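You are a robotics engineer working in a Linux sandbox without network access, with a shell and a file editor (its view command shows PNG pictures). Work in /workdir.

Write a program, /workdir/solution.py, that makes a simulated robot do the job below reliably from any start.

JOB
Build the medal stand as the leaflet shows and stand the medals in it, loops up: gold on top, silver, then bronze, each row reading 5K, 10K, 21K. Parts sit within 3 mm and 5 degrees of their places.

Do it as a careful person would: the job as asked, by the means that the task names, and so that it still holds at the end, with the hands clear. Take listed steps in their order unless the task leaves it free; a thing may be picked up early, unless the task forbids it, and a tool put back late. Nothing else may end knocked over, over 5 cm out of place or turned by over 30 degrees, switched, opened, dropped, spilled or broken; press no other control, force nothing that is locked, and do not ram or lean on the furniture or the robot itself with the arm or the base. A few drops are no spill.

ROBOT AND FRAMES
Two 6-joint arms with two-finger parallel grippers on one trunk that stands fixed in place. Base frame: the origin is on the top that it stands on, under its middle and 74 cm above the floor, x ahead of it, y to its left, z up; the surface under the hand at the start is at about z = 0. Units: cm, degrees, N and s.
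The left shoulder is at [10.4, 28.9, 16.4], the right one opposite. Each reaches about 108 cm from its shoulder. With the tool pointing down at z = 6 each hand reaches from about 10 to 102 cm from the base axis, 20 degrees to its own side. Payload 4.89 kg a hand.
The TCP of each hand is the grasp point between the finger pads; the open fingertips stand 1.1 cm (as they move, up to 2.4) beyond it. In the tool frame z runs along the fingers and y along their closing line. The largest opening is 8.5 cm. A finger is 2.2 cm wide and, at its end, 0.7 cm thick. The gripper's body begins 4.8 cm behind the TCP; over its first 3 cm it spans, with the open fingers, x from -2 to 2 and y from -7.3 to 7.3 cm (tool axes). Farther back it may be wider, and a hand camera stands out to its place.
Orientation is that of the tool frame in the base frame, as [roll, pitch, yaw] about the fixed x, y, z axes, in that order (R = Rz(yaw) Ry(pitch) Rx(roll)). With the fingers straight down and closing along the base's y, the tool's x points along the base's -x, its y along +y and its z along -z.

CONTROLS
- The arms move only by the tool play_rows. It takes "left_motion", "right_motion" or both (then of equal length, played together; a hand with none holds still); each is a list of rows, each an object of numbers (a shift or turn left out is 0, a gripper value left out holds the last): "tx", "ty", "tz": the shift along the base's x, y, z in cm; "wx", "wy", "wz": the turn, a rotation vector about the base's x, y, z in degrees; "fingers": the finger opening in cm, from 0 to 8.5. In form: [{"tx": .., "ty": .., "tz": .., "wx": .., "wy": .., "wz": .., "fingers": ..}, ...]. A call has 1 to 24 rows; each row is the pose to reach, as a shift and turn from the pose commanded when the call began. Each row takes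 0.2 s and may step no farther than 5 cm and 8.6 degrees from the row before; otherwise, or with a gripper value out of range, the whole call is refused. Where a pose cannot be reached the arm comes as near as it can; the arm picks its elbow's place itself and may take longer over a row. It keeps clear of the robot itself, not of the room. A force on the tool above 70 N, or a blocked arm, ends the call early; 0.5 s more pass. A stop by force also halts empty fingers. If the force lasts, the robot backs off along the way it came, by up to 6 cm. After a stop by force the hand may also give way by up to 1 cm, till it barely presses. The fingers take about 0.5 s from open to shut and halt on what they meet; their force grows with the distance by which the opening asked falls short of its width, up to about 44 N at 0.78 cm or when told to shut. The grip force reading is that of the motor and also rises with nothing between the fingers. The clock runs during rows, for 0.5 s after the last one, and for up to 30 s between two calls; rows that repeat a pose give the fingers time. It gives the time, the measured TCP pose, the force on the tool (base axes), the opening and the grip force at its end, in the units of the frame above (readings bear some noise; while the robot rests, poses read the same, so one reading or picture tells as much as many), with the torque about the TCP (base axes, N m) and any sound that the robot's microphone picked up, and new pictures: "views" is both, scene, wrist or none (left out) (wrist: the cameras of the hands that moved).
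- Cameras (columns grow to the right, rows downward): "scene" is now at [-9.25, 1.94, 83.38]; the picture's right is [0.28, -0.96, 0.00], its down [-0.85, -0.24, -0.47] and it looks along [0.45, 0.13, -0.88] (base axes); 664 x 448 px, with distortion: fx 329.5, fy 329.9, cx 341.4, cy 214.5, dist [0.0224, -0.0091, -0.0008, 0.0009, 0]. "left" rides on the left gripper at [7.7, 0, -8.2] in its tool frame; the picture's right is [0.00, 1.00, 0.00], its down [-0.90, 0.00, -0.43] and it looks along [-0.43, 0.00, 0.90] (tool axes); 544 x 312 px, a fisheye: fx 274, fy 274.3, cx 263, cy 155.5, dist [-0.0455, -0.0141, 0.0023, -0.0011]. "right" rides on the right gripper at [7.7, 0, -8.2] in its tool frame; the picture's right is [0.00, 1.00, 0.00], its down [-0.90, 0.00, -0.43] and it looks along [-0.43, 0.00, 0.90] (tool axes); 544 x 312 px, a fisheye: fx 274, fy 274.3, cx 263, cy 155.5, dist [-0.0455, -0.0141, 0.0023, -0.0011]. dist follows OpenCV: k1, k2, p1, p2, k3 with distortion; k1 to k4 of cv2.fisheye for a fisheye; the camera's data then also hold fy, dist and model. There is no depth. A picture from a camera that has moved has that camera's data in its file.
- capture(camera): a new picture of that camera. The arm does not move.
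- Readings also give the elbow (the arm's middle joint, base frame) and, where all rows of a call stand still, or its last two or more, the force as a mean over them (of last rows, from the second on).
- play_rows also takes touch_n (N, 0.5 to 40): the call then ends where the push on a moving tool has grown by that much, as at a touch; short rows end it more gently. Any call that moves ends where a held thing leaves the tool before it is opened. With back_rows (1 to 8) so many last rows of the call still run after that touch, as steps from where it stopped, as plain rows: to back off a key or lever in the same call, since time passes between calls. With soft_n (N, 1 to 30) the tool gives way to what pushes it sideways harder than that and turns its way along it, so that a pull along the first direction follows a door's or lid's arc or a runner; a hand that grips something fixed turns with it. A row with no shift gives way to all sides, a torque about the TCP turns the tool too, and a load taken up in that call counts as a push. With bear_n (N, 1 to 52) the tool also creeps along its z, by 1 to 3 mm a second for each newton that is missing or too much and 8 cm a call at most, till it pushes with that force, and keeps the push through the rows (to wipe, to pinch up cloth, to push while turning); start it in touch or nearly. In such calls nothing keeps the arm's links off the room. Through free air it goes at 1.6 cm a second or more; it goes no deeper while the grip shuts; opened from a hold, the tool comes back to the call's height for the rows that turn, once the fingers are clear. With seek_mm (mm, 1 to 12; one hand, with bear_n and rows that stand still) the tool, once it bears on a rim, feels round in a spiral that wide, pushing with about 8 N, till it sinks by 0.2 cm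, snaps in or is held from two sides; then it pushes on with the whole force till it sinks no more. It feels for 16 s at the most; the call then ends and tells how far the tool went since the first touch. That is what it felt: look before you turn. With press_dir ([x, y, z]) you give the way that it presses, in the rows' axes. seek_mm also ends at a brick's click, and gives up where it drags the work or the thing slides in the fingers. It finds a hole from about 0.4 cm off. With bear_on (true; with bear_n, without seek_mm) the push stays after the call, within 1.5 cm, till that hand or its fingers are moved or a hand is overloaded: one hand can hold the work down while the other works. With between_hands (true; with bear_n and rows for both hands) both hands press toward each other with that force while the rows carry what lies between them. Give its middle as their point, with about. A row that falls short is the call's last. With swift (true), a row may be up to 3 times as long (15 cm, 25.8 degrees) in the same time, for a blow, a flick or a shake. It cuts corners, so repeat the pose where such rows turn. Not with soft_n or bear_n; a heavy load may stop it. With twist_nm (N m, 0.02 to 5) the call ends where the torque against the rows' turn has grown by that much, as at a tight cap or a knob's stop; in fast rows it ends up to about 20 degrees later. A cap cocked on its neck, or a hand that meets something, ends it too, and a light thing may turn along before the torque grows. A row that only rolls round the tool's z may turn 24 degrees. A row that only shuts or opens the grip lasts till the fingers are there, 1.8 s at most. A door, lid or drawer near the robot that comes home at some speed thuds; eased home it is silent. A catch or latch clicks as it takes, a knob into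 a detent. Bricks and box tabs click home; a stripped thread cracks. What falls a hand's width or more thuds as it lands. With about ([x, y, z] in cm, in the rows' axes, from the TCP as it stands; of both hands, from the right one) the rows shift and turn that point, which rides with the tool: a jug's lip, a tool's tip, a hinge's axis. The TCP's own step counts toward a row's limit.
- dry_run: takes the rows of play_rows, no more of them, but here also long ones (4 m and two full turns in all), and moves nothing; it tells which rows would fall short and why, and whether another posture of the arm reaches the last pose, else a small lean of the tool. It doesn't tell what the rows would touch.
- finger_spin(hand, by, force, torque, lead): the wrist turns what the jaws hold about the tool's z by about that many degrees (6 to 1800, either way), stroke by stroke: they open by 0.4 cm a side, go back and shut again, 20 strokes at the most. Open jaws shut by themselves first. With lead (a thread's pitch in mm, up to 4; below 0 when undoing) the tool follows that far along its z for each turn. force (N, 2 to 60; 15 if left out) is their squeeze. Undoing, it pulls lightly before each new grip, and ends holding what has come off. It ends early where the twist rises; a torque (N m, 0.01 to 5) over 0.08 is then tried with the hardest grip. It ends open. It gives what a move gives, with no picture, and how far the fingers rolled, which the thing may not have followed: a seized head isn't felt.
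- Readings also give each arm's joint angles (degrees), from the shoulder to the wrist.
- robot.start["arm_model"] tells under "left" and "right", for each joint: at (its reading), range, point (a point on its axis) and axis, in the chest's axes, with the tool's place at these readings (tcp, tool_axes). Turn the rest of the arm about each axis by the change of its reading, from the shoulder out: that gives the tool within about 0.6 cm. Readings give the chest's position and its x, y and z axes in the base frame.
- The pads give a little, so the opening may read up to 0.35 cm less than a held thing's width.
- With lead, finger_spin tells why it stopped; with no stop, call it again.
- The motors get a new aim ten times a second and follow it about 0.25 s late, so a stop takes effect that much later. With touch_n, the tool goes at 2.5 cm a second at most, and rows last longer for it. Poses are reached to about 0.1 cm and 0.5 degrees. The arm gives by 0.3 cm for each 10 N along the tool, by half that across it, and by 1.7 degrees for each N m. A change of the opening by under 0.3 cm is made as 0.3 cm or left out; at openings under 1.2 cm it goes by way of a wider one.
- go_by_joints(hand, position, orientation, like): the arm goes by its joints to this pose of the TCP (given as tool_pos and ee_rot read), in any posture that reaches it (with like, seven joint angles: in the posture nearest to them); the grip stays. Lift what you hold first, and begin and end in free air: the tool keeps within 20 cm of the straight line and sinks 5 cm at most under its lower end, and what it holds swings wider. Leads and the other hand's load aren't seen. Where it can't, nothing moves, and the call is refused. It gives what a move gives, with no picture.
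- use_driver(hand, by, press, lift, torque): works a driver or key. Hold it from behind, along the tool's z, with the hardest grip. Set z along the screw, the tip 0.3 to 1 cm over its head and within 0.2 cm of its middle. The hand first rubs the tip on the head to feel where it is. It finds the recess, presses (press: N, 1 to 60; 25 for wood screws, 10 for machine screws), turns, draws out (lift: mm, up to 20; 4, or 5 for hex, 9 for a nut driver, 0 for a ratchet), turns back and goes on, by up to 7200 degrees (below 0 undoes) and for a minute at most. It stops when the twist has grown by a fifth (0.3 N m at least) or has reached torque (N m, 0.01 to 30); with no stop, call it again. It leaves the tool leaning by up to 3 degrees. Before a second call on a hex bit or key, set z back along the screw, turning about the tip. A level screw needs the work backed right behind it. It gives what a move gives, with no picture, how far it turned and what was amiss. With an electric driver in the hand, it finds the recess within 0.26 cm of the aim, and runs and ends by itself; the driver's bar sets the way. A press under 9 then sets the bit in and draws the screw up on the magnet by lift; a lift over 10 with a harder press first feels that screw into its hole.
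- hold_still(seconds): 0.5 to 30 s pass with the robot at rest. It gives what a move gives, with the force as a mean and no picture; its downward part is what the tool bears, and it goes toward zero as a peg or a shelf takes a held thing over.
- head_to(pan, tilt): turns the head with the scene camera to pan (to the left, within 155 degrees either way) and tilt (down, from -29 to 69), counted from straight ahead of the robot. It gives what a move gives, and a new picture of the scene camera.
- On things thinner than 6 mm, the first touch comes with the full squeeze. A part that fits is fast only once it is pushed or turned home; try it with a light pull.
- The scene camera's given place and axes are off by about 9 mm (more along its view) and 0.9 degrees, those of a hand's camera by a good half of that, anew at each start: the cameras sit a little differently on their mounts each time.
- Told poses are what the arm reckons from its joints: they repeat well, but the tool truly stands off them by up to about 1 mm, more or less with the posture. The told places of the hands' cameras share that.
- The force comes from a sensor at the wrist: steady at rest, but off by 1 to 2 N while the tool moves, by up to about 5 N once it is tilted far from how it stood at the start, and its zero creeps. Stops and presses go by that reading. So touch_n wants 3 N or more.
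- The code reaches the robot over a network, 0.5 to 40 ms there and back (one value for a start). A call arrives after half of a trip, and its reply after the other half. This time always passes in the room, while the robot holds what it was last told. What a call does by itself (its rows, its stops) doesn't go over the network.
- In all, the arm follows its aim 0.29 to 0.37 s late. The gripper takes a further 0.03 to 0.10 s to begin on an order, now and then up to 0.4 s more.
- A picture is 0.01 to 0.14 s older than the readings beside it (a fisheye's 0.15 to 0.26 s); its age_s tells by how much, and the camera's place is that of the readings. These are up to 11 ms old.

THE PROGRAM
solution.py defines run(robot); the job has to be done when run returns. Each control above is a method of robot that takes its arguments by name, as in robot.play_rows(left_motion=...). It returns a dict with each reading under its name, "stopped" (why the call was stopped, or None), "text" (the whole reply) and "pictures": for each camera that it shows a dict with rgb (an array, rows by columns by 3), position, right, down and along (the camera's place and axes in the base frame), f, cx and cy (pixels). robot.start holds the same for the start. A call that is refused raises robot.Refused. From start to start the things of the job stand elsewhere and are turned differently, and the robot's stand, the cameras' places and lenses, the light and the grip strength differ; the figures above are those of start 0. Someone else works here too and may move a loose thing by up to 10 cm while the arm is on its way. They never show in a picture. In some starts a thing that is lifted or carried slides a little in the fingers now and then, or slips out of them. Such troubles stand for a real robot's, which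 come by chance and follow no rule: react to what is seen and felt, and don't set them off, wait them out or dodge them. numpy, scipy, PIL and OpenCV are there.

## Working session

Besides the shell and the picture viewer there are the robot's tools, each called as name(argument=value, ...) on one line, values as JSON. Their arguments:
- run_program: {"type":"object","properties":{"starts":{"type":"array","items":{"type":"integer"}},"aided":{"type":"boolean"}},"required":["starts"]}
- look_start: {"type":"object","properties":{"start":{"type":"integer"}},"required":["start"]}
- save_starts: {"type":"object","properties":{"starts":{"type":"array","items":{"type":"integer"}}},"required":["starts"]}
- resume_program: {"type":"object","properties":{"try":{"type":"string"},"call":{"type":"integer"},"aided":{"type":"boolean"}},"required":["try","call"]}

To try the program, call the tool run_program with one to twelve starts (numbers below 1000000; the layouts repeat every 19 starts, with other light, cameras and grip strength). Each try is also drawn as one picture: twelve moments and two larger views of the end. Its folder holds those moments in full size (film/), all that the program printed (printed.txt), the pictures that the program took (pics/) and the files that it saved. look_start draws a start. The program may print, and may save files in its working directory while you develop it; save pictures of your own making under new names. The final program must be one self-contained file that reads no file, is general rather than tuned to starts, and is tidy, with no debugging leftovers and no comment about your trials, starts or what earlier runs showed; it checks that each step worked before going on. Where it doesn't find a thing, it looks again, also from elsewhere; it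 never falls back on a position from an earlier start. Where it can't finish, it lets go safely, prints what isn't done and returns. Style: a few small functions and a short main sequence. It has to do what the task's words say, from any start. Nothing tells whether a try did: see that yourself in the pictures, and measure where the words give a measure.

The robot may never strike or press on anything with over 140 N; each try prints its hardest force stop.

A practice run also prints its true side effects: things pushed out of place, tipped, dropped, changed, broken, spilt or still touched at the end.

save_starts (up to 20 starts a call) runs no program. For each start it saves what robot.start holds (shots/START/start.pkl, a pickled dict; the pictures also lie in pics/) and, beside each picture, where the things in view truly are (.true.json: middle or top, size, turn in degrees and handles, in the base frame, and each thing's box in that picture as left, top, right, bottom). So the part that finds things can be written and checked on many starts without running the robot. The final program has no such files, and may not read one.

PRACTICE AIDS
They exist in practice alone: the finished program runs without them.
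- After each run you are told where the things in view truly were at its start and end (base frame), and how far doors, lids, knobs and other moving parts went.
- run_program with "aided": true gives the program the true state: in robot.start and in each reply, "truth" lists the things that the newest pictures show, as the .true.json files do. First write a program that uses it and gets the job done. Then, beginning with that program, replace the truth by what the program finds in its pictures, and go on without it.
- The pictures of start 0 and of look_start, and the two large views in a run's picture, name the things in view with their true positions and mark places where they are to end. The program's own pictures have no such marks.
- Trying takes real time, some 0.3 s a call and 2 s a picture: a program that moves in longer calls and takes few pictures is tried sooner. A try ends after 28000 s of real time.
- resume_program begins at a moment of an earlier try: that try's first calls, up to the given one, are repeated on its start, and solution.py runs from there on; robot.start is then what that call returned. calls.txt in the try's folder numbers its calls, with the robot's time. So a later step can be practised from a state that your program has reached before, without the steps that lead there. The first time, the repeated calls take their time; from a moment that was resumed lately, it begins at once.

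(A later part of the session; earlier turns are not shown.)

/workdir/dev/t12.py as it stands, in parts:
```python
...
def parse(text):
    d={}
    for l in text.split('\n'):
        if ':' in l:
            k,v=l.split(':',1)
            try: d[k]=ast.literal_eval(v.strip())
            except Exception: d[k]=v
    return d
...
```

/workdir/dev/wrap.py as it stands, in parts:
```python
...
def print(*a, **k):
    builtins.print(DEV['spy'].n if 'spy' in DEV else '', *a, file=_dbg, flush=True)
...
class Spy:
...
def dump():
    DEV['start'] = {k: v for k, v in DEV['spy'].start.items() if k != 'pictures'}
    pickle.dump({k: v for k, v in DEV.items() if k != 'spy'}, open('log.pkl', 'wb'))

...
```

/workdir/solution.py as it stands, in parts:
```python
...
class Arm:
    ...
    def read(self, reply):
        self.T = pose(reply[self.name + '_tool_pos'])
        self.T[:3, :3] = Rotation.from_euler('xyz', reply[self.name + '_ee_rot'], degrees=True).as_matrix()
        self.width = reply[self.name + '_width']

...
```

```bash
cd /workdir && cat src/5_find.py src/6_fallen.py
```

```text
# ---------------------------------------------------------------- finding

TINTS = {'walnut': ((-0.85, 0.26, 0.18), (0.35, 0.07, 0.08)), 'oak': ((-0.45, 0.22, 0.37), (0.3, 0.06, 0.09)),
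         'teak': ((-1, 0.35, 0.42), (0.5, 0.08, 0.13)), 'grey': ((-1.1, -0.04, -0.09), (0.45, 0.07, 0.08)),
         'print': ((-0.9, 0.25, 0.3), (0.5, 0.13, 0.2)), 'green': ((-1.2, -0.2, 0.45), (0.8, 0.13, 0.35))}


def likeness(shot, points, colour):
    mean, spread = TINTS[colour]
    return np.exp(-(((shot.tints(points) - mean) / spread) ** 2).sum(1) / 2)


def colour_map(shots, colour, z):
    """How well the table's places, at a height, show a colour in the shots."""
    points = flat_grid(z)
    weights = np.array([shot.sees(points) / norm(points - shot.T[:3, 3], axis=1) ** 2 for shot in shots])
    votes = weights * [likeness(shot, points, colour) for shot in shots]
    return np.float32(votes.sum(0) / (weights.sum(0) + 2e-5)).reshape(TABLE.shape[:2])


def candidates(shape, shots, yaws=np.arange(0, 360, 3)):
    """Places on the table where the colours suit a shape, the best first."""
    maps = {key: colour_map(shots, *key) for key in {(patch[0], patch[5]) for patch in shape.patches}}
    span, scores = np.arange(-42, 43) * GRID, []
    for yaw in yaws:
        u, v = np.moveaxis(np.stack(np.meshgrid(span, span, indexing='ij'), -1) @ flat(0, 0, 0, yaw)[:2, :2], -1, 0)
        kernels = dict.fromkeys(maps, 0)
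        for colour, x, y, length, width, z, weight in shape.patches:
            inside = np.clip(np.minimum(length / 2 - abs(u - x), width / 2 - abs(v - y)) / GRID + 0.5, 0, 1)
            kernels[colour, z] += weight * inside / inside.sum()
        scores.append(sum(cv2.filter2D(maps[key], -1, np.float32(kernels[key]), borderType=cv2.BORDER_CONSTANT) for key in maps))
    score, turn = np.max(scores, 0).ravel(), yaws[np.argmax(scores, 0)].ravel()
    while score.max() > 0.03:
        T = flat(*flat_grid(0)[score.argmax()], turn[score.argmax()])
        yield T
        x, y, _ = np.abs(apply(inv(T), flat_grid(0)).T)
        score[(x < shape.length * 0.7) & (y < shape.thickness * 0.7)] = 0


def fit_best(thing, places, shots, things, **options):
    """Fits a thing from each of some places, and leaves it where it matches best."""
    tried, arm, mount = [], shots[0].arm, shots[0].arm.mount
    for thing.place in places:
        arm.mount = mount
        tried.append((fit(thing, shots, things, **options), thing.place, arm.mount))
    match, thing.place, arm.mount = max(tried, key=lambda result: result[0])
    return match


def turns(T, count):
    return [T @ flat(0, 0, 0, yaw) for yaw in np.arange(count) * 360 / count]


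def locate(cell, thing, shots):
    """Finds a thing that stands on the table; tells how well it matches."""
    count = {RAIL: 1, MEDAL_RACK: 4}.get(thing.shape, 2)
    others = [t.T for t in cell.things if t.shape is thing.shape and t is not thing]
    best = 0, thing.place
    for T in itertools.islice(candidates(thing.shape, shots), 5):
        if all(norm((inv(other) @ T)[:2, 3] / (12, 1.8)) > 1 for other in others):
            match = fit_best(thing, turns(T, count), shots, cell.things, reach=9)
            best = max(best, (match, thing.place), key=lambda result: result[0])
            if match > 0.65:
                break
    thing.place = best[1]
    print(' locate', thing.name, round(best[0], 2), thing.place[:2, 3].round(1))
    return best[0]


def centre_camera(arm, shots):
    """Shifts the camera on its mount till the two fingers mirror each other in its pictures."""
    across, reach = np.arange(-150, 151) * 0.02, np.arange(75)
    pads = np.array([(1.1, y, z) for z in fingertips(arm.width) - np.arange(0.5, 3.3, 0.2) for y in across])
    shade = np.median([np.log(shot.colours(apply(shot.tool, pads)).sum(1)).reshape(-1, len(across)) for shot in shots], 0)
    middle = min(range(90, 211), key=lambda i: np.abs(shade[:, i + reach] - shade[:, i - reach]).mean())
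    arm.mount = flat(0, -across[middle]) @ arm.mount


def look_over(cell, arm, base, shift):
    """Pictures of the table by one hand; closer ones of the base tell how its camera sits."""
    cell.things = [Thing('unseen', Shape(oblong(40, 27), 150), flat(60, 0))]
    cell.use(arm)
    shots = [cell.shoot(arm) for x, y in ((30, 55), (30, 25), (52, 10), (30, -5))
             if cell.go(arm, flat(x + shift, shift - arm.inward * y, 48) @ pose(turn=15 * Y) @ DOWN, 1.2)]
    place = next(candidates(BASE, shots), None) if shots else None
    if place is None:
        return []
    cell.things = [base]
    joints = arm.joints(flat(*place[:2, 3], 26) @ DOWN)
    shots += [cell.shoot(arm) for spin in (120, 0, -120) if cell.go(arm, arm.body(np.r_[joints[:5], spin])[0])]
    centre_camera(arm, shots)
    match = fit_best(base, turns(place, 2), shots, cell.things, reach=20, mount_leeway=MOUNT)
    print('base', len(shots), round(match, 2))
    return shots if match > 0.8 else []


def survey(cell, kit):
    """Finds the things on the table, looking again from elsewhere as long as one is missing."""
    for shift in (0, 4, -4):
        by_hand = [look_over(cell, arm, kit.base, shift) for arm in cell.arms[::-1]]
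        shots = sum(by_hand, [])
        if all(by_hand):
            cell.things = [kit.base] + [Thing('leaflet', LEAFLET, T) for T in
                                        itertools.islice(candidates(LEAFLET, shots, np.arange(-60, 61, 3)), 1)]
            for thing in [kit.side_rack, kit.medal_rack] + kit.rails:
                cell.things += [t for t in kit.all if t.rests_on(thing)]
                if locate(cell, thing, shots) < 0.6:
                    break
            else:
                return
    raise Trouble('not all things were found')


def find_moved(cell, thing):
    """Finds afresh a thing on the table that may have been moved; tells whether it was."""
    spot = thing.middle
    for first in (0, 90, 45):
        shots = cell.views(spot, 14, 42, (first, first + 180))
        if shots and locate(cell, thing, shots) > 0.5:
            return norm(thing.middle - spot) > 0.4
    raise Trouble(f'the {thing.name} was not found again')


SEATED = (0.03, 0.1, 0.03, 0.3, 0.1, 0.5)


def look_at(cell, shot, thing):
    """Measures afresh a thing that should be in view, and what it rests on; tells whether that is still there."""
    root, before = thing.root, thing.root.place
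    root.place = flat(*root.T[:2, 3], 0, yaw_of(root.T))
    match = fit(root, [shot], cell.things)
    print('  look', root.name, round(match, 2), (root.place - before)[:3, 3].round(2))
    if match < 0.28 or norm((root.place - before)[:3, 3]) > 1:
        root.place = before
        return False
    if thing is not root and thing.shape is RAIL:
        fit(thing, [shot], cell.things, SEATED, 3)
    return True


# ---------------------------------------------------------------- reading medals

METALS = {'gold': (0.25, 1.3), 'silver': (-0.03, -0.04), 'bronze': (0.54, 0.68)}
GLYPHS = {'0': [(0, 76), (-24, 55), (-24, -55), (0, -76), (24, -55), (24, 55), (0, 76)],
          '1': [(-28, 50), (0, 75), (0, -75)],
          '2': [(-25, 45), (0, 76), (25, 45), (-25, -73), (33, -73)],
          '5': [(28, 74), (-22, 74), (-25, 10), (5, 25), (25, 0), (25, -55), (0, -76), (-26, -50)],
          'K': [(0, 78), (0, -78), (0, -15), (52, 78), (20, 15), (55, -78)]}
DISC = np.float32(norm(np.mgrid[-22:23, -22:23], axis=0) < 21.5)
FACE_DOTS, TEXT_DOTS = np.argwhere(DISC[::2, ::2]).T * 2, np.mgrid[11:30, 7:38].reshape(2, -1)
RANDOM = np.random.default_rng(0)


def lettering(text, places, ring):
    """A picture, a millimetre to the pixel, of glyphs at these places within a ring."""
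    page = cv2.circle(np.zeros((450, 450), np.float32), (225, 225), ring, 1, 8)
    for glyph, x in zip(text, places):
        cv2.polylines(page, [np.int32(GLYPHS[glyph]) * (1, -1) + (225 + x, 225)], False, 1, 22)
    return cv2.GaussianBlur(cv2.resize(page, (45, 45), interpolation=cv2.INTER_AREA), (0, 0), 0.9)


PRINTS = {MEDALS['5K']: lettering('5K', (-49, 20), 202), MEDALS['10K']: lettering('10K', (-89, -17, 55), 195),
          MEDALS['21K']: lettering('21K', (-84, 6, 56), 190)}


def hub(shape):
    """The middle of a shape, leaving out a medal's loop."""
    return (shape.height - 0.7 * (shape in PRINTS)) / 2 * Z


def face_points(shape, poses, shot, dots):
    """For a medal at each of some poses: the places of some dots of its print on the near face, and whether that face shows."""
    eye = inv(poses) @ shot.T[:, 3]
    side, (rows, columns) = np.sign(eye[:, 1:2]), dots
    own = np.stack(np.broadcast_arrays(side * (22 - columns) / 10, 0.2 * side, (22 - rows) / 10), -1) + hub(shape)
    return own @ poses[:, :3, :3].transpose(0, 2, 1) + poses[:, None, :3, 3], np.abs(eye[:, 1]) > 0.25 * norm(eye[:, :3], axis=1)


def print_match(shape, poses, shot, dots=FACE_DOTS):
    """How well a shot shows a medal's print at each of some poses, up to 1."""
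    points, shows = face_points(shape, poses, shot, dots)
    pixels = np.float32(shot.project(points.reshape(-1, 3))).reshape(len(poses), -1, 2)
    ink, page = cv2.remap(shot.ink, pixels, None, cv2.INTER_LINEAR), PRINTS[shape][tuple(dots)]
    return shows * (ink * (page - page.mean())).mean(1) / np.sqrt(page.var() * (ink.var(1) + 0.0004))


def metal_gaps(shape, T, shots):
    """How far the colour of a medal's face is from that of each metal."""
    tints = [shot.tints(face_points(shape, T[None], shot, TEXT_DOTS)[0][0]) for shot in shots]
    return norm((np.median(np.vstack(tints), 0)[1:] - list(METALS.values())) * (1, 0.4), axis=1)


def jiggled(poses, pivot, spread):
    """The poses, each shifted and turned about a pivot at random, in its own axes."""
    steps, moves = RANDOM.normal(size=(len(poses), 6)) * spread, np.tile(np.eye(4), (len(poses), 1, 1))
    moves[:, :3, :3] = Rotation.from_rotvec(steps[:, 3:], degrees=True).as_matrix()
    moves[:, :3, 3] = steps[:, :3] + pivot - moves[:, :3, :3] @ pivot
    return poses @ moves


def climb(score, poses, pivot, spread, rounds=14):
    """The best score, and its pose, that ever smaller random steps from the best of some poses lead to."""
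    for turn in range(rounds):
        poses = poses[np.argsort(-score(poses))[:20]]
        poses = np.r_[poses, jiggled(np.resize(poses, (240, 4, 4)), pivot, np.multiply(spread, 0.85 ** turn))]
    scores = score(poses)
    return scores.max(), poses[scores.argmax()]


def read_medals(cell, kit):
    """Tells each medal's metal by its colour and its race by its print."""
    rack, kinds = kit.medal_rack, list(itertools.product(METALS, MEDALS))
    for turn in (0, 15, -15):
        shots = cell.views(apply(rack.T, (2.5, 0, 3)), 19, 19, yaw_of(rack.T) + turn + np.array([180, 0]))
        if not shots or fit_best(rack, turns(rack.T, 2), shots, cell.things) < 0.4:
            find_moved(cell, rack)
            continue
        near = np.array([flat(x, 0, z) for x in np.linspace(-0.3, 0.3, 9) for z in np.linspace(-0.3, 0.3, 9)])
        races = np.array([[max(print_match(shape, t.T @ near, shot, TEXT_DOTS).max() for shot in shots) for shape in PRINTS]
                          for t in kit.medals])
        metals = np.array([metal_gaps(t.shape, t.T, shots) for t in kit.medals])
        chosen = linear_sum_assignment(np.repeat(metals, 3, 1) - np.tile(races, 3))[1]
        print('medals', len(shots), chosen, races[range(9), chosen % 3].round(2), (races.argmax(1) == chosen % 3).all())
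        if races[range(9), chosen % 3].min() > 0.55:
            for thing, kind in zip(kit.medals, chosen):
                thing.name, thing.shape = '%s %s medal' % kinds[kind], MEDALS[kinds[kind][1]]
            return
    raise Trouble('the medals could not be told apart')


# ---------------------------------------------------------------- finding fallen parts

ANYHOW = (1, 1, 1, 10, 10, 10)
SLANTS = [pose(turn=slant * flat(0, 0, 0, bearing)[:3, 0])
          for slant, count in ((0, 1), (35, 4), (50, 6), (60, 8)) for bearing in np.arange(count) * 180 / count]


def print_spots(shape, shot, distances):
    """Poses at which a medal, at one of these distances, would look like something in a shot; and how much."""
    best, which, looks = np.zeros(shot.ink.shape), np.zeros(shot.ink.shape, int), []
    for far, slant in itertools.product(distances, SLANTS):
        scale = shot.lens['f'] / far / 10
        half, mask = int(22 * scale), None
        for R in (slant @ spin for spin in turns(pose(), 24)):
            warp, size = np.c_[scale * R[:2, :2], half - scale * R[:2, :2] @ (22, 22)], (2 * half + 1,) * 2
            if mask is None:
                mask = cv2.warpAffine(DISC, warp, size)
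                mask /= mask.sum()
                spread = cv2.filter2D(shot.ink ** 2, -1, mask) - cv2.filter2D(shot.ink, -1, mask) ** 2 + 0.0004
            page = cv2.warpAffine(PRINTS[shape], warp, size)
            page -= (page * mask).sum()
            match = cv2.filter2D(shot.ink, -1, page * mask) / np.sqrt(spread * (page ** 2 * mask).sum())
            which[match > best], best = len(looks), np.maximum(best, match)
            looks.append((far, R))
    for _ in range(8):
        row, column = map(int, np.unravel_index(best.argmax(), best.shape))
        (far, R), mirror = looks[which[row, column]], np.diag([1, 1, -1, 1])
        yield best[row, column], [shot.toward((column, row)) @ flat(0, 0, far * stretch) @ slanted @ pose(turn=90 * X) @ pose(-hub(shape))
                                  for slanted in (R, mirror @ R @ mirror) for stretch in np.linspace(0.75, 1.25, 120)]
        cv2.circle(best, (column, row), 15, 0, -1)


def medal_guesses(cell, medal, shots, spot):
    """Sets of poses to start from, for a medal that shows in some shots."""
    known, found = np.array([apply(t.T, hub(t.shape)) for t in cell.things if t.shape in PRINTS]), []
    for shot in shots:
        for match, poses in print_spots(medal.shape, shot, norm(shot.T[:3, 3] - spot) * np.array([0.74, 0.87, 1.03, 1.22])):
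            pixel = shot.project([apply(poses[0], hub(medal.shape))])
            if norm(shot.project(known) - pixel, axis=1).min() > 8:
                gaps = metal_gaps(medal.shape, poses[60], [shot])
                found.append((match - gaps[list(METALS).index(medal.name.split()[0])], np.array(poses)))
    return [poses for poses, in best_first(found)[:6]]


def medal_match(cell, medal, poses, shots):
    """Puts a medal where its print shows best, starting from some poses; tells how well two shots agree on that."""
    def matches(poses):
        return np.sort([print_match(medal.shape, poses, shot) for shot in shots], 0)
    pivot = hub(medal.shape)
    poses = np.r_[poses, jiggled(np.resize(poses, (720, 4, 4)), pivot, (0.07, 0.07, 0.07, 6, 6, 6))]
    medal.place = climb(lambda poses: (np.maximum(matches(poses), 0) ** 3).sum(0), poses, pivot, (0.15, 0.15, 0.15, 7, 7, 7))[1]
    clearest = max(shots, key=lambda shot: print_match(medal.shape, medal.T[None], shot))
    is_other = any(t.shape in PRINTS and t is not medal and norm(t.middle - medal.middle) < 1 for t in cell.things)
    is_metal = list(METALS)[metal_gaps(medal.shape, medal.T, [clearest]).argmin()] in medal.name
    return matches(medal.T[None])[-2:].mean() * (is_metal and not is_other and medal.middle[2] > -0.3)


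def body_points(shape):
    """Points that fill a shape made of boxes."""
    return np.vstack([apply(middle, list(itertools.product(*((np.arange(count) + 0.5) / count * 2 * h - h
                                                             for h, count in zip(half, np.ceil(half * 1.4))))))
                      for middle, half in shape.boxes])


def colour_guesses(cell, part, shots, spot):
    """Poses at which a part would fill the space that shows its colour from all sides."""
    size, corner = (90, 90, 26), spot * (1, 1, 0) - (27, 27, -0.2)
    points, body = np.indices(size).reshape(3, -1).T * GRID + corner, body_points(part.shape) - hub(part.shape)
    alike = np.array([likeness(shot, points, part.shape.colour) for shot in shots])
    likely = np.flatnonzero((alike > 0.2).sum(0) > 1)
    seen = np.array([shot.sees(points[likely], cell.boxes(part)) for shot in shots])
    votes = np.zeros(len(points))
    votes[likely] = (seen.sum(0) > 1) * np.exp((seen * np.log(alike[:, likely] + 0.03)).sum(0) / np.maximum(seen.sum(0), 1))

    def filled(poses):
        cells = (body @ poses[:, :3, :3].transpose(0, 2, 1) + poses[:, None, :3, 3] - corner) / GRID
        return map_coordinates(votes.reshape(size), np.moveaxis(cells, 2, 0), order=1).mean(1)
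    for _ in range(5 if votes.any() else 0):
        poses = np.tile(np.eye(4), (30000, 1, 1))
        poses[:, :3, :3] = Rotation.from_quat(RANDOM.normal(size=(len(poses), 4))).as_matrix()
        poses[:, :3, 3] = RANDOM.choice(points, len(poses), p=votes ** 3 / (votes ** 3).sum())
        T = climb(filled, poses, 0 * X, (1.2, 0.8, 1.2, 9, 9, 9), 22)[1]
        yield [T @ pose(turn=roll * X) @ pose(-hub(part.shape)) for roll in (np.arange(0, 360, 45) if part.shape is RAIL else [0])]


def edge_match(cell, part, poses, shots):
    """Puts a part where its edges show best, starting from some poses; tells how well they do."""
    match = fit_best(part, poses, shots, cell.things, leeway=ANYHOW, reach=9)
    if part.shape is PLATE:
        low, high = (np.mean([shot.tints(apply(part.T, np.linspace((-4, 0, z), (4, 0, z), 40)))[:, 1] for shot in shots]) for z in (0.8, 2.6))
        if low > high:
            part.place = part.place @ pose(PLATE.height * Z, 180 * Y)
    return match * (part.middle[2] > -0.2)


def find_near(cell, part, spot, expected):
    """Looks for a fallen part round a spot on the table, and at some poses where it may well be."""
    guesses, match = (medal_guesses, medal_match) if part.shape in PRINTS else (colour_guesses, edge_match)
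    holder = min(cell.things, key=lambda t: norm(t.middle - spot) + 1000 * (t.shape not in (BASE, MEDAL_RACK)))
    part.place, tried = UNSEEN, []
    shots = cell.views(spot, 20, 23, yaw_of(holder.T) + np.arange(4) * 90) + cell.views(spot, 4, 34, [180])
    if len(shots) < 2:
        return False
    for poses in [T[None] for T in expected] + list(guesses(cell, part, shots, spot)):
        tried.append((match(cell, part, poses, shots), part.place))
    print(' wide', len(shots), [(round(float(m), 2), T[:3, 3].round(1).tolist()) for m, T in tried])
    for first, T in sorted(tried, key=lambda result: -result[0])[:2]:
        if first > 0.4:
            part.place = T
            facing, distance = np.degrees(np.arctan2(T[1, 1], T[0, 1])), 10 + part.shape.length / 2
            closer = cell.views(part.middle, distance, distance + 4, facing + np.array([-25, 25, 155, 205]))
            second = match(cell, part, T[None], closer if len(closer) > 2 else closer + shots)
            print(' close', len(closer), round(second, 2), part.middle.round(2), part.T[2, :3].round(2))
            if second > 0.55:
                return True
    part.place = UNSEEN
    return False
```

```bash
cd /workdir && cat src/7_handle.py
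```

```text
# ---------------------------------------------------------------- choosing grips

HOVER, LIFT, SNUG = 7, 3, 0.25


class Grip:
    """A tool pose in a part's frame, from where the fingertips are; the width that it holds; how awkward it is."""

    def __init__(self, tips, width, cost):
        self.T, self.width, self.cost = tips @ flat(0, 0, -fingertips(width)), width, cost
        self.opening = width + (0.8 if 2 < width < 3 else 1.2)

    def balls(self):
        return moved_balls(self.T, np.r_[finger_balls(self.width), finger_balls(self.opening), HAND_BALLS])


def face_grips(shape):
    for (i, (x, z, angle)), tilt, flip in itertools.product(enumerate(shape.holds), (0, 12, -12, 24, -24, 36, -36), (0, 180)):
        tips = pose((x, 0, z), angle * Y) @ flat(0, 0, 1.1 * abs(np.sin(np.radians(tilt))), flip) @ pose(turn=tilt * Y) @ DOWN
        yield Grip(tips, shape.thickness, abs(tilt) / 30 + 0.5 * (i > 0))


def rim_grips(shape):
    tilts = (0,) if shape is SIDE else (0, 25, -25, 50, -50)
    for (x, z, angle, width), face, tilt, flip in itertools.product(shape.pinches, (90, -90), tilts, (90, -90)):
        tips = pose((x, 0, z), -angle * Y) @ pose(turn=face * X) @ flat(0, 0, 0, flip) @ pose(turn=tilt * Y)
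        beyond = min(shape.thickness / 2, 0.8) / np.cos(np.radians(tilt)) - 1.1 * abs(np.tan(np.radians(tilt)))
        yield Grip(tips @ flat(0, 0, beyond), width, 0.5 + abs(tilt) / 25 + abs(x) / 8)


def backed(T, distance=HOVER):
    return T @ flat(0, 0, -distance)


def room_at(cell, arm, part, T, grip):
    """The room that an arm has to hold a part at this pose, and to come and go."""
    tool = T @ grip.T
    room = -1 if tool[2, 2] > -0.3 else cell.clearance(arm, [arm.joints(P) for P in (tool, backed(tool), raised(tool, HOVER))], part=part)
    if room > 0:
        fingers = np.vstack([moved_balls(backed(tool, back), finger_balls(opening))
                             for back, opening in ((0, grip.width), (0, grip.opening), (1.5, grip.opening), (3, grip.opening))])
        room = min(room, 1 + 5 * box_gap(fingers, cell.boxes(part)), 3 + 6 * (fingers[:, 2] - fingers[:, 3]).min())
    return min(room, 1.5)


def picks(cell, part):
    """The arms and grips with which a part can be taken up, and their room."""
    found = [(room_at(cell, arm, part, part.T, grip), arm, grip) for arm in cell.arms
             for grip in (*face_grips(part.shape), *rim_grips(part.shape))]
    return best_first((room - grip.cost, arm, grip, room) for room, arm, grip in found if room > 0)


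def landings(cell, part, seat, options):
    """Those of some arms and grips that can put a part in a seat, each with the way round that it goes in."""
    yaws = (0,) if any(t.holder is part for t in cell.things) else seat.yaws
    found = [(min(room, room_at(cell, arm, part, seat.at(yaw), grip)), arm, grip, yaw)
             for arm, grip, room in options for yaw in yaws if grip.width == part.shape.thickness]
    return best_first((room - grip.cost + 0.3 * (arm is cell.active) - yaw / 900, arm, grip, yaw) for room, arm, grip, yaw in found if room > 0)


def hover(seat, yaw, grip):
    return raised(seat.at(yaw) @ grip, seat.depth + 2.5)


def carry(cell, arm, part, grip, start, goal):
    """The route by which an arm would carry a part in a grip."""
    return cell.route(arm, start, goal, cell.load(part, grip), part=part)


def direct_ways(cell, part, seat):
    """Arms, grips and ways round by which one hand can take a part to a seat, with the poses on the way."""
    for arm, grip, yaw in landings(cell, part, seat, picks(cell, part))[:12]:
        route = carry(cell, arm, part, grip.T, raised(part.T @ grip.T, LIFT), hover(seat, yaw, grip.T))
        if route:
            yield arm, grip, yaw, thinned(route[0], 20) + [seat.at(yaw) @ grip.T]


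def meetings(cell, giver, part, grip, seat):
    """Poses in the air where the other hand can take a part over, with its grip and the way round for the seat."""
    taker = cell.other(giver)
    free = [(taker, second, 1.5) for second in face_grips(part.shape) if ball_gap(second.balls(), grip.balls()) > 0.2]
    for _, second, yaw in landings(cell, part, seat, free)[:8]:
        between, level, found = grip.T[:3, 2] + second.T[:3, 2] + 1e-6, pose(-hub(part.shape)), []
        axis = np.cross(between, -Z)
        level = pose(turn=axis / norm(axis) * np.degrees(np.arctan2(norm(axis), -between[2]))) @ level
        for x, y, z, spin in itertools.product((32, 46), (-18, 0, 18), (22, 34), range(0, 360, 20)):
            T = flat(x, y, z, spin) @ level
            giving, taking = ([arm.joints(P) for P in (T @ G, backed(T @ G))] for arm, G in ((giver, grip.T), (taker, second.T)))
            room = cell.clearance(giver, giving, cell.load(part, grip.T), part=part)
            if room > 0.5:
                room = min(room, cell.clearance(taker, taking, partner=np.vstack(giver.body(giving[0])[1:]), part=part), 3)
                found.append((room - np.abs(np.array([giving[0], taking[0]])[:, 3:5]).max() / 30 - z / 20, T, room))
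        for T, room in best_first(found)[:4]:
            if room > 0.5 and carry(cell, taker, part, second.T, T @ second.T, hover(seat, yaw, second.T)):
                yield T, second, yaw


def ways(cell, part, seat):
    """The direct ways, then those with a change of hands, which have no way round as yet."""
    yield from direct_ways(cell, part, seat)
    options = picks(cell, part)
    for giver in sorted(cell.arms, key=lambda arm: [option[0] for option in options + [(arm,)]].index(arm)):
        for grip in [grip for arm, grip, _ in options if arm is giver][:5]:
            if any(carry(cell, giver, part, grip.T, raised(part.T @ grip.T, LIFT), T @ grip.T)
                   for T, _, _ in meetings(cell, giver, part, grip, seat)):
                yield giver, grip, None, []


def free_spots(cell, part, attitude=np.eye(4)):
    """Seats on the bare table with room for a part in some attitude, those in the middle of it first."""
    boxes, found = cell.boxes(part), []
    attitude = raised(attitude, -apply(attitude, [corner + side * part.shape.thickness * Y
                                                  for corner in part.shape.corners for side in (-0.5, 0.5)])[:, 2].min())
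    for x, y, yaw in itertools.product(range(16, 57, 5), range(-65, 66, 5), range(0, 180, 30)):
        T = flat(x, y, 0, yaw) @ attitude
        balls = outline_balls(part.shape, T)
        if balls[:, 0].min() > 10 and balls[:, 0].max() < 62 and box_gap(balls, boxes) > (2 if part.shape is RAIL else 6) \
                and min(norm(balls[:, :2] - arm.foot[:2], axis=1).min() for arm in cell.arms) > 16:
            found.append((-norm((x - 35, y)), Seat(None, T)))
    return [seat for seat, in best_first(found)]


# ---------------------------------------------------------------- handling parts

def grasp(arm, part, grip):
    """Shuts the hovering hand on a part, or comes back empty."""
    goal, on_rim = part.T @ grip.T, grip.width != part.shape.thickness
    stretch = fingertips(grip.width) - fingertips(grip.opening)
    stopped = arm.move(backed(goal, 1.5), step=1, rest=0, touch_n=6) or \
        arm.move(backed(goal, -(stretch + 0.25) * on_rim), step=0.15 if on_rim else 0.4, touch_n=4)
    short = -(inv(goal) @ arm.T)[2, 3]
    if short < 0.6:
        if on_rim:
            arm.move(backed(goal, short + stretch - 0.03 if stopped else -0.15), rest=1)
        arm.play([arm.T] * 2, 0)
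    print(' take', round(short, 2), arm.width)
    if abs(arm.width - grip.width) > 0.27 + grip.width / 30:
        arm.play([arm.T] * 2, grip.opening)
        arm.move(backed(arm.T), step=1.5)
        raise Astray('the fingers did not get hold of it')
    off = inv(goal) @ arm.T
    part.place, part.holder, part.fallen, arm.gripped = inv(grip.T @ flat(off[0, 3], 0, off[2, 3])), arm, False, arm.width


def let_go(arm, opening):
    arm.gripped = 0
    arm.play([arm.T] * 2, opening)
    arm.move(backed(arm.T), step=1.5, rest=0)


def reach(cell, part, options):
    """Brings a hand over a part by the first of these ways that is open."""
    for arm, grip, yaw, onward in options:
        cell.use(arm)
        if cell.go(arm, backed(part.T @ grip.T), grip.opening) and arm.can_play([part.T @ grip.T] + onward):
            return arm, grip, yaw


def take_up(cell, part, seat):
    """Takes up a part in a way that leads to a seat, following it if it was moved; returns that way, if there is one."""
    sure = part.fallen
    for _ in range(4):
        try:
            way = reach(cell, part, ways(cell, part, seat))
            if not way:
                return None
            arm, grip, yaw = way
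            print(part.name, arm.name, turn_of(grip.T @ DOWN).round(), grip.width, yaw)
            if part.fallen or look_at(cell, cell.shoot(arm), part) or sure:
                grasp(arm, part, grip)
                arm.move(raised(arm.T, LIFT), step=0.6, rest=0)
                return way
        except Astray:
            if sure:
                break
        sure = not find_moved(cell, part.root)
    part.lose()
    raise Astray(f'the {part.name} is not where it was')


def hand_over(cell, giver, part, grip, seat):
    """Passes a part to the other hand; returns that arm, its grip and the way round for the seat."""
    taker = cell.other(giver)
    for T, second, yaw in itertools.islice(meetings(cell, giver, part, grip, seat), 10):
        cell.park(taker)
        if cell.go(giver, T @ grip.T):
            before = part.place
            m = fit(part, [cell.shoot(giver)], cell.things, (0.1, 0.1, 0.1, 4, 4, 4))
            print(' in hand', round(m, 2), (inv(before) @ part.place)[:3, 3].round(2), turn_of(inv(before) @ part.place).round(1), T[:3, 3].round(), turn_of(second.T @ DOWN).round())
            if cell.go(taker, backed(part.T @ second.T), second.opening) and taker.can_play([part.T @ second.T]):
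                grasp(taker, part, second)
                let_go(giver, grip.opening)
                cell.use(taker)
                return taker, second, yaw
    raise Astray('the hands could not meet')


def feel(arm, part, T, rim):
    """Lowers the held part from above a rim toward a pose; tells how far above that pose it touches."""
    goal = T @ inv(part.place)
    below = rim + 0.4 - (arm.T - goal)[2, 3]
    if below > -0.5:
        arm.play(line(arm.T, raised(arm.T, max(below, 0.2)), 0.7) + [raised(goal, rim + 0.4)] * 2)
    elif arm.move(raised(goal, rim + 0.6), step=0.4, touch_n=5):
        return (arm.T - goal)[2, 3]
    if not arm.move(raised(goal, -0.6), step=0.12, rest=1, touch_n=3.5):
        raise Astray('there is nothing under it')
    return (arm.T - goal)[2, 3]


def feel_round(arm, part, T, depth, nudges, snug):
    """Feels the held part into a slot near a pose, allowing for a slide in the fingers; tells whether it went in."""
    heights = {(0, 0): feel(arm, part, T, depth)}
    if heights[0, 0] > snug:
        slid = feel(arm, part, T @ flat(0.45, 0.45), min(heights[0, 0], SLIDE) + depth) - depth
        print(' slid', round(slid, 2))
        if slid > 2.4:
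            raise Astray('something is in the way')
        if slid > 0.15:
            part.put(raised(part.T, -slid), arm)
            heights = {(0, 0): feel(arm, part, T, depth)}
    best = (0, 0)
    while heights[best] > snug and len(heights) < min(len(nudges), 9):
        nudge = min((n for n in nudges if n not in heights), key=lambda n: norm(np.subtract(n, best)) + 0.1 * norm(n))
        heights[nudge] = feel(arm, part, T @ flat(*nudge), depth)
        if heights[nudge] < max(snug, heights[best] - 0.25):
            best = nudge
    print(' insert', {k: round(float(v), 2) for k, v in heights.items()})
    if heights[best] > snug and feel(arm, part, T @ flat(*best), depth) > snug:
        arm.play([arm.T] * 3, bear_n=8, seek_mm=7, press_dir=[0, 0, -1])
        print(' seek', (inv(T) @ part.T)[:3, 3].round(2))
    return -0.7 < (part.T - T)[2, 3] <= snug


NUDGES = [(x * 0.12, y * 0.12) for y in (0, -1, 1, -2, 2) for x in (0, -1, 1, -2, 2)]


def hook_in(arm, side, T, depth):
    """Dips a side's tall end into its slot, slides it to the slot's end and lays the side down."""
    end = side.shape.length / 2
    if not feel_round(arm, side, T @ flat(end - 0.4, 0) @ pose(turn=5 * Y) @ flat(-end, 0), depth, NUDGES[::5], 0.65):
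        return False
    arm.move(raised(arm.T, 0.15), rest=0)
    stop = arm.move(pose(0.75 * T[:3, 0]) @ arm.T, step=0.1, rest=1, touch_n=3)
    x, y, _ = apply(inv(T) @ side.T, end * X)
    goal = T @ flat(x - end, y) @ inv(side.place)
    arm.play(line(arm.T, raised(goal, 0.15), 0.15, 0.8) + line(raised(goal, 0.15), raised(goal, -0.5), 0.12), touch_n=9)
    print(' hook', bool(stop), round(x - end, 2), round(y, 2), round((arm.T - goal)[2, 3], 2), turn_of(inv(T) @ side.T).round(1))
    return (arm.T - goal)[2, 3] < 0.45


def insert(arm, part, T, depth):
    """Lowers the held part into its slot, or onto the table; tells whether it went in."""
    if not depth:
        return arm.move(raised(T @ inv(part.place), -2), step=0.3, touch_n=4)
    return hook_in(arm, part, T, depth) if part.shape is SIDE else feel_round(arm, part, T, depth, NUDGES, SNUG)


def put(cell, arm, part, opening, seat, yaw):
    """Carries the held part to its seat, following that if it was moved, and leaves it there."""
    sure = not seat.holder
    for _ in range(4):
        try:
            if not cell.go(arm, hover(seat, yaw, inv(part.place))):
                break
            if (seat.holder and look_at(cell, cell.shoot(arm), seat.holder) or sure) and insert(arm, part, seat.at(yaw), seat.depth):
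                part.put(seat.at(0), seat.holder)
                return let_go(arm, opening)
        except Astray:
            pass
        arm.move(raised(arm.T, 4), step=0.8)
        if sure:
            break
        sure = not find_moved(cell, seat.holder.root)
    raise Astray(f'the {part.name} did not go in')


def bring(cell, part, seat):
    """Moves a part to a seat; tells whether there was a way."""
    way = take_up(cell, part, seat)
    if way:
        arm, grip, yaw = way if way[2] is not None else hand_over(cell, way[0], part, way[1], seat)
        put(cell, arm, part, grip.opening, seat, yaw)
    return bool(way)


def free_hand(cell, arm):
    """Lays down what a hand still holds; from then on it counts as fallen."""
    part, arm.gripped = cell.held(arm), 0
    if part and arm.width > 0.15:
        cell.use(arm)
        grip = inv(part.place)
        attitude = pose(turn=np.sign(grip[1, 2]) * -90 * X) if abs(grip[1, 2]) > 0.5 else pose(turn=180 * X * (grip[2, 2] > 0))
        spots = (spot.at(yaw) @ grip for spot in free_spots(cell, part, attitude)[:60:3] for yaw in spot.yaws)
        any(cell.go(arm, raised(T, 3)) for T in spots)
        arm.move(raised(arm.T, -arm.T[2, 3]), step=0.5, touch_n=5)
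        part.lose()
        let_go(arm, min(arm.width + 1.5, 8.5))
    elif part:
        part.lose()
        arm.move(raised(arm.T, max(0, 24 - arm.T[2, 3])), 1.2)
```

```bash
cd /workdir && cat src/8_job.py; cat dev/wrap.py dev/e7.py
```

```text
# ---------------------------------------------------------------- checking

def shows_seated(cell, shot, part):
    """Whether a shot shows a part sitting where it was put."""
    place, base_place = part.place, part.root.place
    fit(part.root, [shot], [t for t in cell.things if t is not part], (0.3, 0.3, 0.2, 0.5, 0.5, 1), 4)
    seated = part.T
    if part.shape in PRINTS:
        match, T = climb(lambda poses: print_match(part.shape, poses, shot), seated[None], hub(part.shape), (0.1, 0, 0.1, 0, 4, 0), 10)
        good = match > 0.4 and norm(apply(T - seated, hub(part.shape))) < 0.5 and norm(turn_of(inv(seated) @ T)) < 5.5
    else:
        match, T = fit(part, [shot], cell.things, (0.3, 0.03, 0.5, 1, 6, 0.5), 4), part.T
        good = match > 0.45 and apply(T - seated, part.shape.corners)[:, 2].max() < 0.3
    print('  check', part.name, bool(good), round(match, 2), apply(inv(seated) @ T - np.eye(4), hub(part.shape)).round(2), turn_of(inv(seated) @ T).round(1))
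    part.place, part.root.place = place, base_place
    return good


def check(cell, base, parts):
    """Looks whether parts sit well in the stand; those that are seen not to count as fallen."""
    looks = 0
    for bearing in (0, 22, -22, 0):
        middles = np.array([part.middle for part in parts])
        reach = 14 + np.ptp(middles, axis=0).max() / 2
        for shot in cell.views(middles.mean(0), reach, reach + 3, [yaw_of(base.T) - 90 + bearing]):
            if look_at(cell, shot, base) or not find_moved(cell, base):
                parts, looks = [part for part in parts if not shows_seated(cell, shot, part)], looks + 1
        if not parts or looks == 3:
            break
    for part in parts if looks else ():
        part.lose()


def check_all(cell, kit):
    """Checks all that is in the stand; sides that carry rails are vouched for by those."""
    parts = [t for t in kit.all if t.root is kit.base and t is not kit.base]
    parts = [t for t in parts if t.shape is not SIDE or not any(rail in parts for rail in kit.rails)]
    if parts:
        check(cell, kit.base, parts)


# ---------------------------------------------------------------- the job

def leaflet_steps(kit):
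    """The parts and their seats in the leaflet's order: sides, title plate, rails, then gold, silver and bronze."""
    base, medals = kit.base, {t.name: t for t in kit.medals}
    return ([(side, Seat(base, flat(x, 1.5, 1, 90), 1, (0,))) for side, x in zip(kit.sides, (-11, 11))]
            + [(kit.plate, Seat(base, flat(0, -8.5, 1), 1))]
            + [(rail, Seat(base, flat(0, y, z), 1.4)) for rail, y, z in zip(kit.rails, (-3.5, 1.5, 6.5), (3.7, 6.7, 9.7))]
            + [(medals[f'{metal} {race} medal'], Seat(rail, flat(x, 0, 1.3), 1.5))
               for metal, rail in zip(METALS, kit.rails[::-1]) for race, x in zip(MEDALS, COLUMNS)])


def undone(steps):
    return [(part, seat) for part, seat in steps if part.holder is not seat.holder]


def can_bring_later(cell, steps, part, T, seat):
    """Whether one hand could bring a part from a pose on the table to its seat once these steps are done."""
    before = [(t, t.place, t.holder) for t in [part] + [earlier for earlier, _ in steps]]
    for earlier, its_seat in steps:
        earlier.put(its_seat.at(0), its_seat.holder)
    part.put(T, None)
    possible = any(direct_ways(cell, part, seat))
    for t, place, holder in before:
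        t.place, t.holder = place, holder
    return possible


def set_aside(cell, steps, rail):
    """Moves a rail to a place on the table from where it can be brought to its seat; tells whether it found one."""
    i = [part for part, _ in steps].index(rail)
    spots = (spot for spot in free_spots(cell, rail)
             if any(direct_ways(cell, rail, spot)) and can_bring_later(cell, steps[:i], rail, spot.at(0), steps[i][1]))
    return any(bring(cell, rail, spot) for spot in itertools.islice(spots, 3))


def lies_under(part, rail):
    x, y, z = apply(inv(rail.T), outline_balls(part.shape, part.T)[:, :3]).T
    return ((abs(x) < 13) & (abs(y) < 1.1) & (z < 0)).any()


def retrieve(cell, kit, steps, part, seat):
    """Finds a fallen part and brings it to its seat, or out of the way till its turn; failing that, takes a rail off."""
    last, rails = part.T, [rail for rail in kit.rails if rail.holder is kit.base]
    expected = [last, seat.at(0)] + ([part.home.at(0)] if part.home else [])
    spots = [part.middle, kit.base.middle, kit.medal_rack.middle] + [np.array([34, y, 0]) for y in (-48, -16, 16, 48)]
    if any(find_near(cell, part, spot * (1, 1, 0) + 4 * Z, expected) for spot in spots):
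        goals = [seat] * (undone(steps)[0][0] is part) + ([part.home] if part.home else free_spots(cell, part)[:12:4])
        if not any(lies_under(part, rail) for rail in rails) and any(bring(cell, part, goal) for goal in goals):
            return
    else:
        part.place = last
    rails = [rail for rail in rails if norm(part.middle - kit.base.middle) < 22]
    if not any(set_aside(cell, steps, rail) for rail in sorted(rails, key=lambda rail: abs(apply(inv(rail.T), part.middle)[1]))):
        raise Trouble(f'the {part.name} could not be got back')


def next_move(cell, kit, steps):
    """Sees to a fallen part, else to a rail that the sides would cut off from the arms, else to the next step."""
    part, seat = min(undone(steps), key=lambda step: not step[0].fallen)
    if part.fallen:
        retrieve(cell, kit, steps, part, seat)
    elif len(undone(steps)) == len(steps) and any(
            set_aside(cell, steps, rail) for i, (rail, its_seat) in enumerate(steps)
            if rail.shape is RAIL and not can_bring_later(cell, steps[:i], rail, rail.T, its_seat)):
        return
    elif not bring(cell, part, seat):
        raise Trouble(f'no hand can take the {part.name} to its place')
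    if part.root is kit.base:
        check(cell, kit.base, [part])
    if not undone(steps):
        check_all(cell, kit)


def build(cell, kit, steps):
    for _ in range(2 * len(steps) + 10):
        if not undone(steps):
            return
        try:
            next_move(cell, kit, steps)
        except (Astray, Slipped) as mishap:
            print('MISHAP', mishap)
            for arm in cell.arms:
                free_hand(cell, arm)
            check_all(cell, kit)
    raise Trouble('too many things went wrong')


def run(robot):
    cell, kit, steps = Cell(robot), Kit(), None
    try:
        for arm in cell.arms:
            arm.move(raised(arm.T, max(0, 42 - arm.T[2, 3])), 1.2)
        survey(cell, kit)
        read_medals(cell, kit)
        steps = leaflet_steps(kit)
        build(cell, kit, steps)
    except (Trouble, robot.Refused) as trouble:
        print(f'Stopped: {trouble}. Not in place:', ', '.join(part.name for part, _ in undone(steps)) if steps else 'all parts')
    for arm in cell.arms:
        free_hand(cell, arm)
        cell.park(arm)


import pickle, traceback, time, builtins
_dbg = open('dbg.txt', 'w')
np.set_printoptions(suppress=True, linewidth=200)
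def print(*a, **k):
    builtins.print(DEV['spy'].n if 'spy' in DEV else '', *a, file=_dbg, flush=True)
DEV = dict(shots=[], events=[], truth=None)
class Spy:
    def __init__(s, robot):
        s.r, s.start, s.Refused, s.n = robot, robot.start, robot.Refused, 0
        DEV['truth'] = robot.start.get('truth'); DEV['spy'] = s; s.last = robot.start
    def __getattr__(s, name):
        def call(**kw):
            out = getattr(s.r, name)(**kw); s.n += 1
            if name != 'dry_run':
                if 'clock' in out: s.last = out
                if out.get('truth') is not None and out.get('pictures'): DEV['truth'] = out['truth']
                DEV['events'].append((s.n, name, {k: (v[-1], len(v)) if 'motion' in k else v for k, v in kw.items()}, out['text']))
            return out
        return call
_shoot = Cell.shoot
def shoot(self, arm):
    shot = _shoot(self, arm)
    import sys
    DEV['shots'].append(dict(n=DEV['spy'].n, by=sys._getframe(1).f_code.co_name, pic=shot.lens, arm=arm.name, mount=arm.mount.copy(), truth=DEV['truth'],
                             arms={a.name: (a.T.copy(), a.width) for a in self.arms},
                             tag=DEV.get('tag'), things=[(t.name, t.T.copy(), getattr(t.holder, 'name', None)) for t in self.things]))
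    return shot
Cell.shoot = shoot
def dump():
    DEV['start'] = {k: v for k, v in DEV['spy'].start.items() if k != 'pictures'}
    pickle.dump({k: v for k, v in DEV.items() if k != 'spy'}, open('log.pkl', 'wb'))

def truth_of(part):
    key = {'5K': 'round', '10K': 'six sided', '21K': 'square'}
    w = part.name.split()
    name = f'{key[w[1]]} {w[0]} medal' if 'K' in part.name else part.name
    return [t for t in DEV['truth'] or [] if name in t['name'] and ('sided' in t['name']) == ('sided' in name)]

RNG = np.random.default_rng()
DROP = set()
_go = Cell.go
def go(self, arm, goal, fingers=None):
    part = self.held(arm)
    if part in DROP:
        DROP.discard(part)
        poses = self.route(arm, arm.T, goal, self.load(part, inv(part.place)))
        k = RNG.integers(1, len(poses))
        print('DROP at', k, len(poses), poses[k][:3, 3].round(1))
        arm.gripped = 0
        rows = arm.rows((poses[1:] + [goal] * 3)[:k + 2])
        if len(rows) > 24:
            arm.play(poses[1:k - 10]); rows = arm.rows((poses[1:] + [goal] * 3)[k - 11:k + 2])
        for r in rows[-3:]: r['fingers'] = part.shape.thickness + 2.5
        arm.read(self.robot.play_rows(**{arm.name + '_motion': rows}))
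        raise Astray('dropped')
    return _go(self, arm, goal, fingers)
Cell.go = go

def dataset(cell, part):
    arm = part.holder if isinstance(part.holder, Arm) else cell.active
    arm.gripped = 0
    spot = part.middle * (1, 1, 0) + 2 * Z
    cell.things.remove(part); part.holder = None
    print('LOST', part.name, spot.round(1))
    arm.move(raised(arm.T, 5), 1.2)
    DEV['tag'] = ('wide', part.name, spot)
    cell.views(spot, *(around(spot, 10, 30, b + np.array([0, -25, 25])) for b in (0, 120, 240)))
    t = truth_of(part)
    if not t:
        DEV['truth'] = cell.robot.capture(camera='scene').get('truth'); t = truth_of(part)
    print('TRUTH', t)
    if t:
        known = [u.middle for u in cell.things if u.shape is part.shape]
        c = np.array(max(t, key=lambda u: min([norm(k - u['centre']) for k in known] + [99]))['centre'])
        if c[2] > -5:
            DEV['tag'] = ('close', part.name, c)
            cell.views(c, *(around(c, 8, 21, b + np.array([0, -25, 25])) for b in (60, 180, 300)))
    DEV['tag'] = None

_insert = insert
def insert(arm, part, T, depth):
    if '5K' in part.name:
        a = RNG.uniform(-8, 8); print('TILT', round(a, 1)); DEV['tilt'] = a
        T = T @ flat(0, 0, 2.5) @ pose(turn=a * Y) @ flat(0, 0, -2.5)
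    _insert(arm, part, T, depth)

def run(robot):
    cell, kit = Cell(Spy(robot)), Kit()
    try:
        for arm in cell.arms:
            arm.move(raised(arm.T, max(0, 42 - arm.T[2, 3])), 1.2)
        survey(cell, kit)
        read_medals(cell, kit)
        steps = leaflet_steps(kit)
        lay_out_rails(cell, steps)
        DROP.update(RNG.choice(kit.medals, 4, replace=False))
        for part, seat in steps:
            try:
                bring(cell, part, seat)
                DEV['tag'] = ('check', part.name, DEV.pop('tilt', 0))
                front = yaw_of(seat.at(0)) - 90
                bearings = [front + a for a in (0, -20, 20)] + ([front + 180 + a for a in (0, -20, 20)] if part.shape is SIDE else [])
                if not cell.view(part.middle, *around(part.middle, 14, 17, bearings), *around(part.middle, 14, 22, bearings)): print('NO VIEW')
                DEV['tag'] = None
            except Astray as e:
                print('ASTRAY', e)
                dataset(cell, part)
                if part.shape in (SIDE, RAIL): break
        cell.park(cell.active)
        DEV['truth'] = cell.robot.capture(camera='scene').get('truth')
    except Exception:
        print(traceback.format_exc())
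    finally:
        dump()
```

```bash
cd /workdir && ls runs | tail -15 && ls -la runs/$(ls runs | tail -1) && cat dev/off.py dev/ev.py dev/show.py && cat > dev/m1.py <<'EOF'

_run = run
def run(robot):
    try:
        _run(Spy(robot))
    except Exception:
        print(traceback.format_exc())
    finally:
        dump()
EOF
cat src/[1-8]*.py dev/wrap.py dev/m1.py > solution.py && python3 -c "import ast;ast.parse(open('solution.py').read())"
```

```text
009_start4
009_start6
009_start7
009_start8
009_start9
010_start0
010_start1
010_start11
010_start12
010_start13
010_start14
010_start15
010_start16
010_start17
010_start5
total 10000
drwxr-xr-x  4 agent agent    4096 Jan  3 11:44 .
drwxr-xr-x 37 agent agent    4096 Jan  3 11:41 ..
-rw-r--r--  1 agent agent    1474 Jan  1  1970 calls.txt
-rw-r--r--  1 agent agent     897 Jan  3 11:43 dbg.txt
drwxr-xr-x  2 agent agent    4096 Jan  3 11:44 film
-rw-r--r--  1 agent agent 1382727 Jan  1  1970 film.png
-rw-r--r--  1 agent agent 8769809 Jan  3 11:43 log.pkl
drwxr-xr-x  2 agent agent    4096 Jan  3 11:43 pics
-rw-r--r--  1 agent agent       0 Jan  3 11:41 printed.txt
-rw-r--r--  1 agent agent   57025 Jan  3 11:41 solution.py
import glob,pickle,sys,time,os
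sys.path.insert(0,'/workdir/dev')
for f in sorted(glob.glob('/workdir/src/[1-8]*.py')): exec(compile(open(f).read(),f,'exec'))
from view import montage
np.set_printoptions(precision=3,suppress=True,linewidth=170)
class Fake:
    Refused=Exception
    def __init__(s,start): s.start=start
    def dry_run(s,**k): return dict(text='every row is in reach')
def load(run):
    L=pickle.load(open(run+'/log.pkl','rb'))
    cell=Cell(Fake(L['start'])); shots=[]
    for s in L['shots']:
        for a in cell.arms: a.T,a.width=s['arms'][a.name]
        arm=[a for a in cell.arms if a.name==s['arm']][0]
        sh=Shot(s['pic'],arm,cell.other(arm)); sh.log=s; shots.append(sh)
    return L,cell,shots
def truth_T(t):
    n=t['name']; x,y,_=t['centre']; z=t['foot_top_z'][0]
    return flat(x,y,z,t['yaw']+(90 if 'side' in n and 'sided' not in n else 0))
def shape_of(n):
    for k,v in (('base',BASE),('stepped',SIDE),('rail',RAIL),('title',PLATE),('round',MEDALS['5K']),('six',MEDALS['10K']),('square',MEDALS['21K'])):
        if k in n: return v
def overlay(shot,things,scale=2,only=None):
    im=cv2.resize((255*(shot.lens['rgb']/255.)**0.7).astype(np.uint8),None,fx=scale,fy=scale,interpolation=cv2.INTER_CUBIC)
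    for t in only or things:
        e=placed_edges(t,shot.edges_of(t,things))
        if len(e):
            for p in shot.project(e[:,:3]): cv2.circle(im,tuple(np.round((p+0.5)*scale-0.5).astype(int)),1,(0,255,0),-1)
    return im
def err(T,U):
    D=inv(U)@T; return np.r_[D[:3,3],turn_of(D)]
def shp(n):
    for k,v in (('base',BASE),('side rack',SIDE_RACK),('medal rack',MEDAL_RACK),('side',SIDE),('rail',RAIL),('title',PLATE),('leaflet',LEAFLET),*MEDALS.items()):
        if k in n: return v
_src=open('/workdir/dev/e5.py').read(); exec(_src[_src.index('def truth_things'):_src.index('def run')])
SURVEYS=sorted(glob.glob('/workdir/runs/008_*'))+['/workdir/runs/006_start1','/workdir/runs/006_start3']
def scene_of(shot):
    "things of a logged shot, with holders"
    raw=shot.log['things']; things=[Thing(n,shp(n) or LEAFLET,T.copy()) for n,T,h in raw]
    arms={'left':None,'right':None}
    for t,(n,T,h) in zip(things,raw):
        if h in arms: t.held=True
        elif h:
            c=[u for u in things if u.name==h]
            t.put(T,min(c,key=lambda u:norm((inv(u.T)@T)[1:3,3]-(0,1.3))))
    shot.arm.mount=shot.log['mount'].copy()
    return things
def terr(t,truth):
    c=apply(t.T,(0,0,t.shape.height/2)); u=min(truth,key=lambda u:norm(np.array(u['centre'])-c)); return (c-u['centre'])@t.T[:3,:3]
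import pickle,sys
L=pickle.load(open(sys.argv[1]+'/log.pkl','rb'))
a,b=int(sys.argv[2]),int(sys.argv[3])
keep=sys.argv[4].split(',') if len(sys.argv)>4 else ['stopped','tool_pos','ee_rot','force','width','joint','Stopped','short']
for n,name,kw,text in L['events']:
    if a<=n<=b:
        arm='left' if 'left_motion' in kw else 'right' if 'right_motion' in kw else ''
        kw={k:({kk:round(vv,2) for kk,vv in v[0].items()},v[1]) if 'motion' in k else v for k,v in kw.items()}
        print(n,name,kw)
        if name!='capture':
            other='right' if arm=='left' else 'left'
            print('    ',' | '.join(l for l in text.split('\n') if not l.startswith((other,'chest','head')) and 'elbow' not in l))
import sys,pickle
sys.path.insert(0,'dev')
from view import montage
L=pickle.load(open(sys.argv[1]+'/log.pkl','rb'))
idx=eval(sys.argv[2]) if len(sys.argv)>2 else range(len(L['shots']))
S=[L['shots'][i] for i in idx]
montage([s['pic']['rgb'] for s in S],int(sys.argv[3]) if len(sys.argv)>3 else 3,'pics/m.png',float(sys.argv[4]) if len(sys.argv)>4 else 1,[f"{i} {s['arm']} {s['by']}" for i,s in zip(idx,S)])
```

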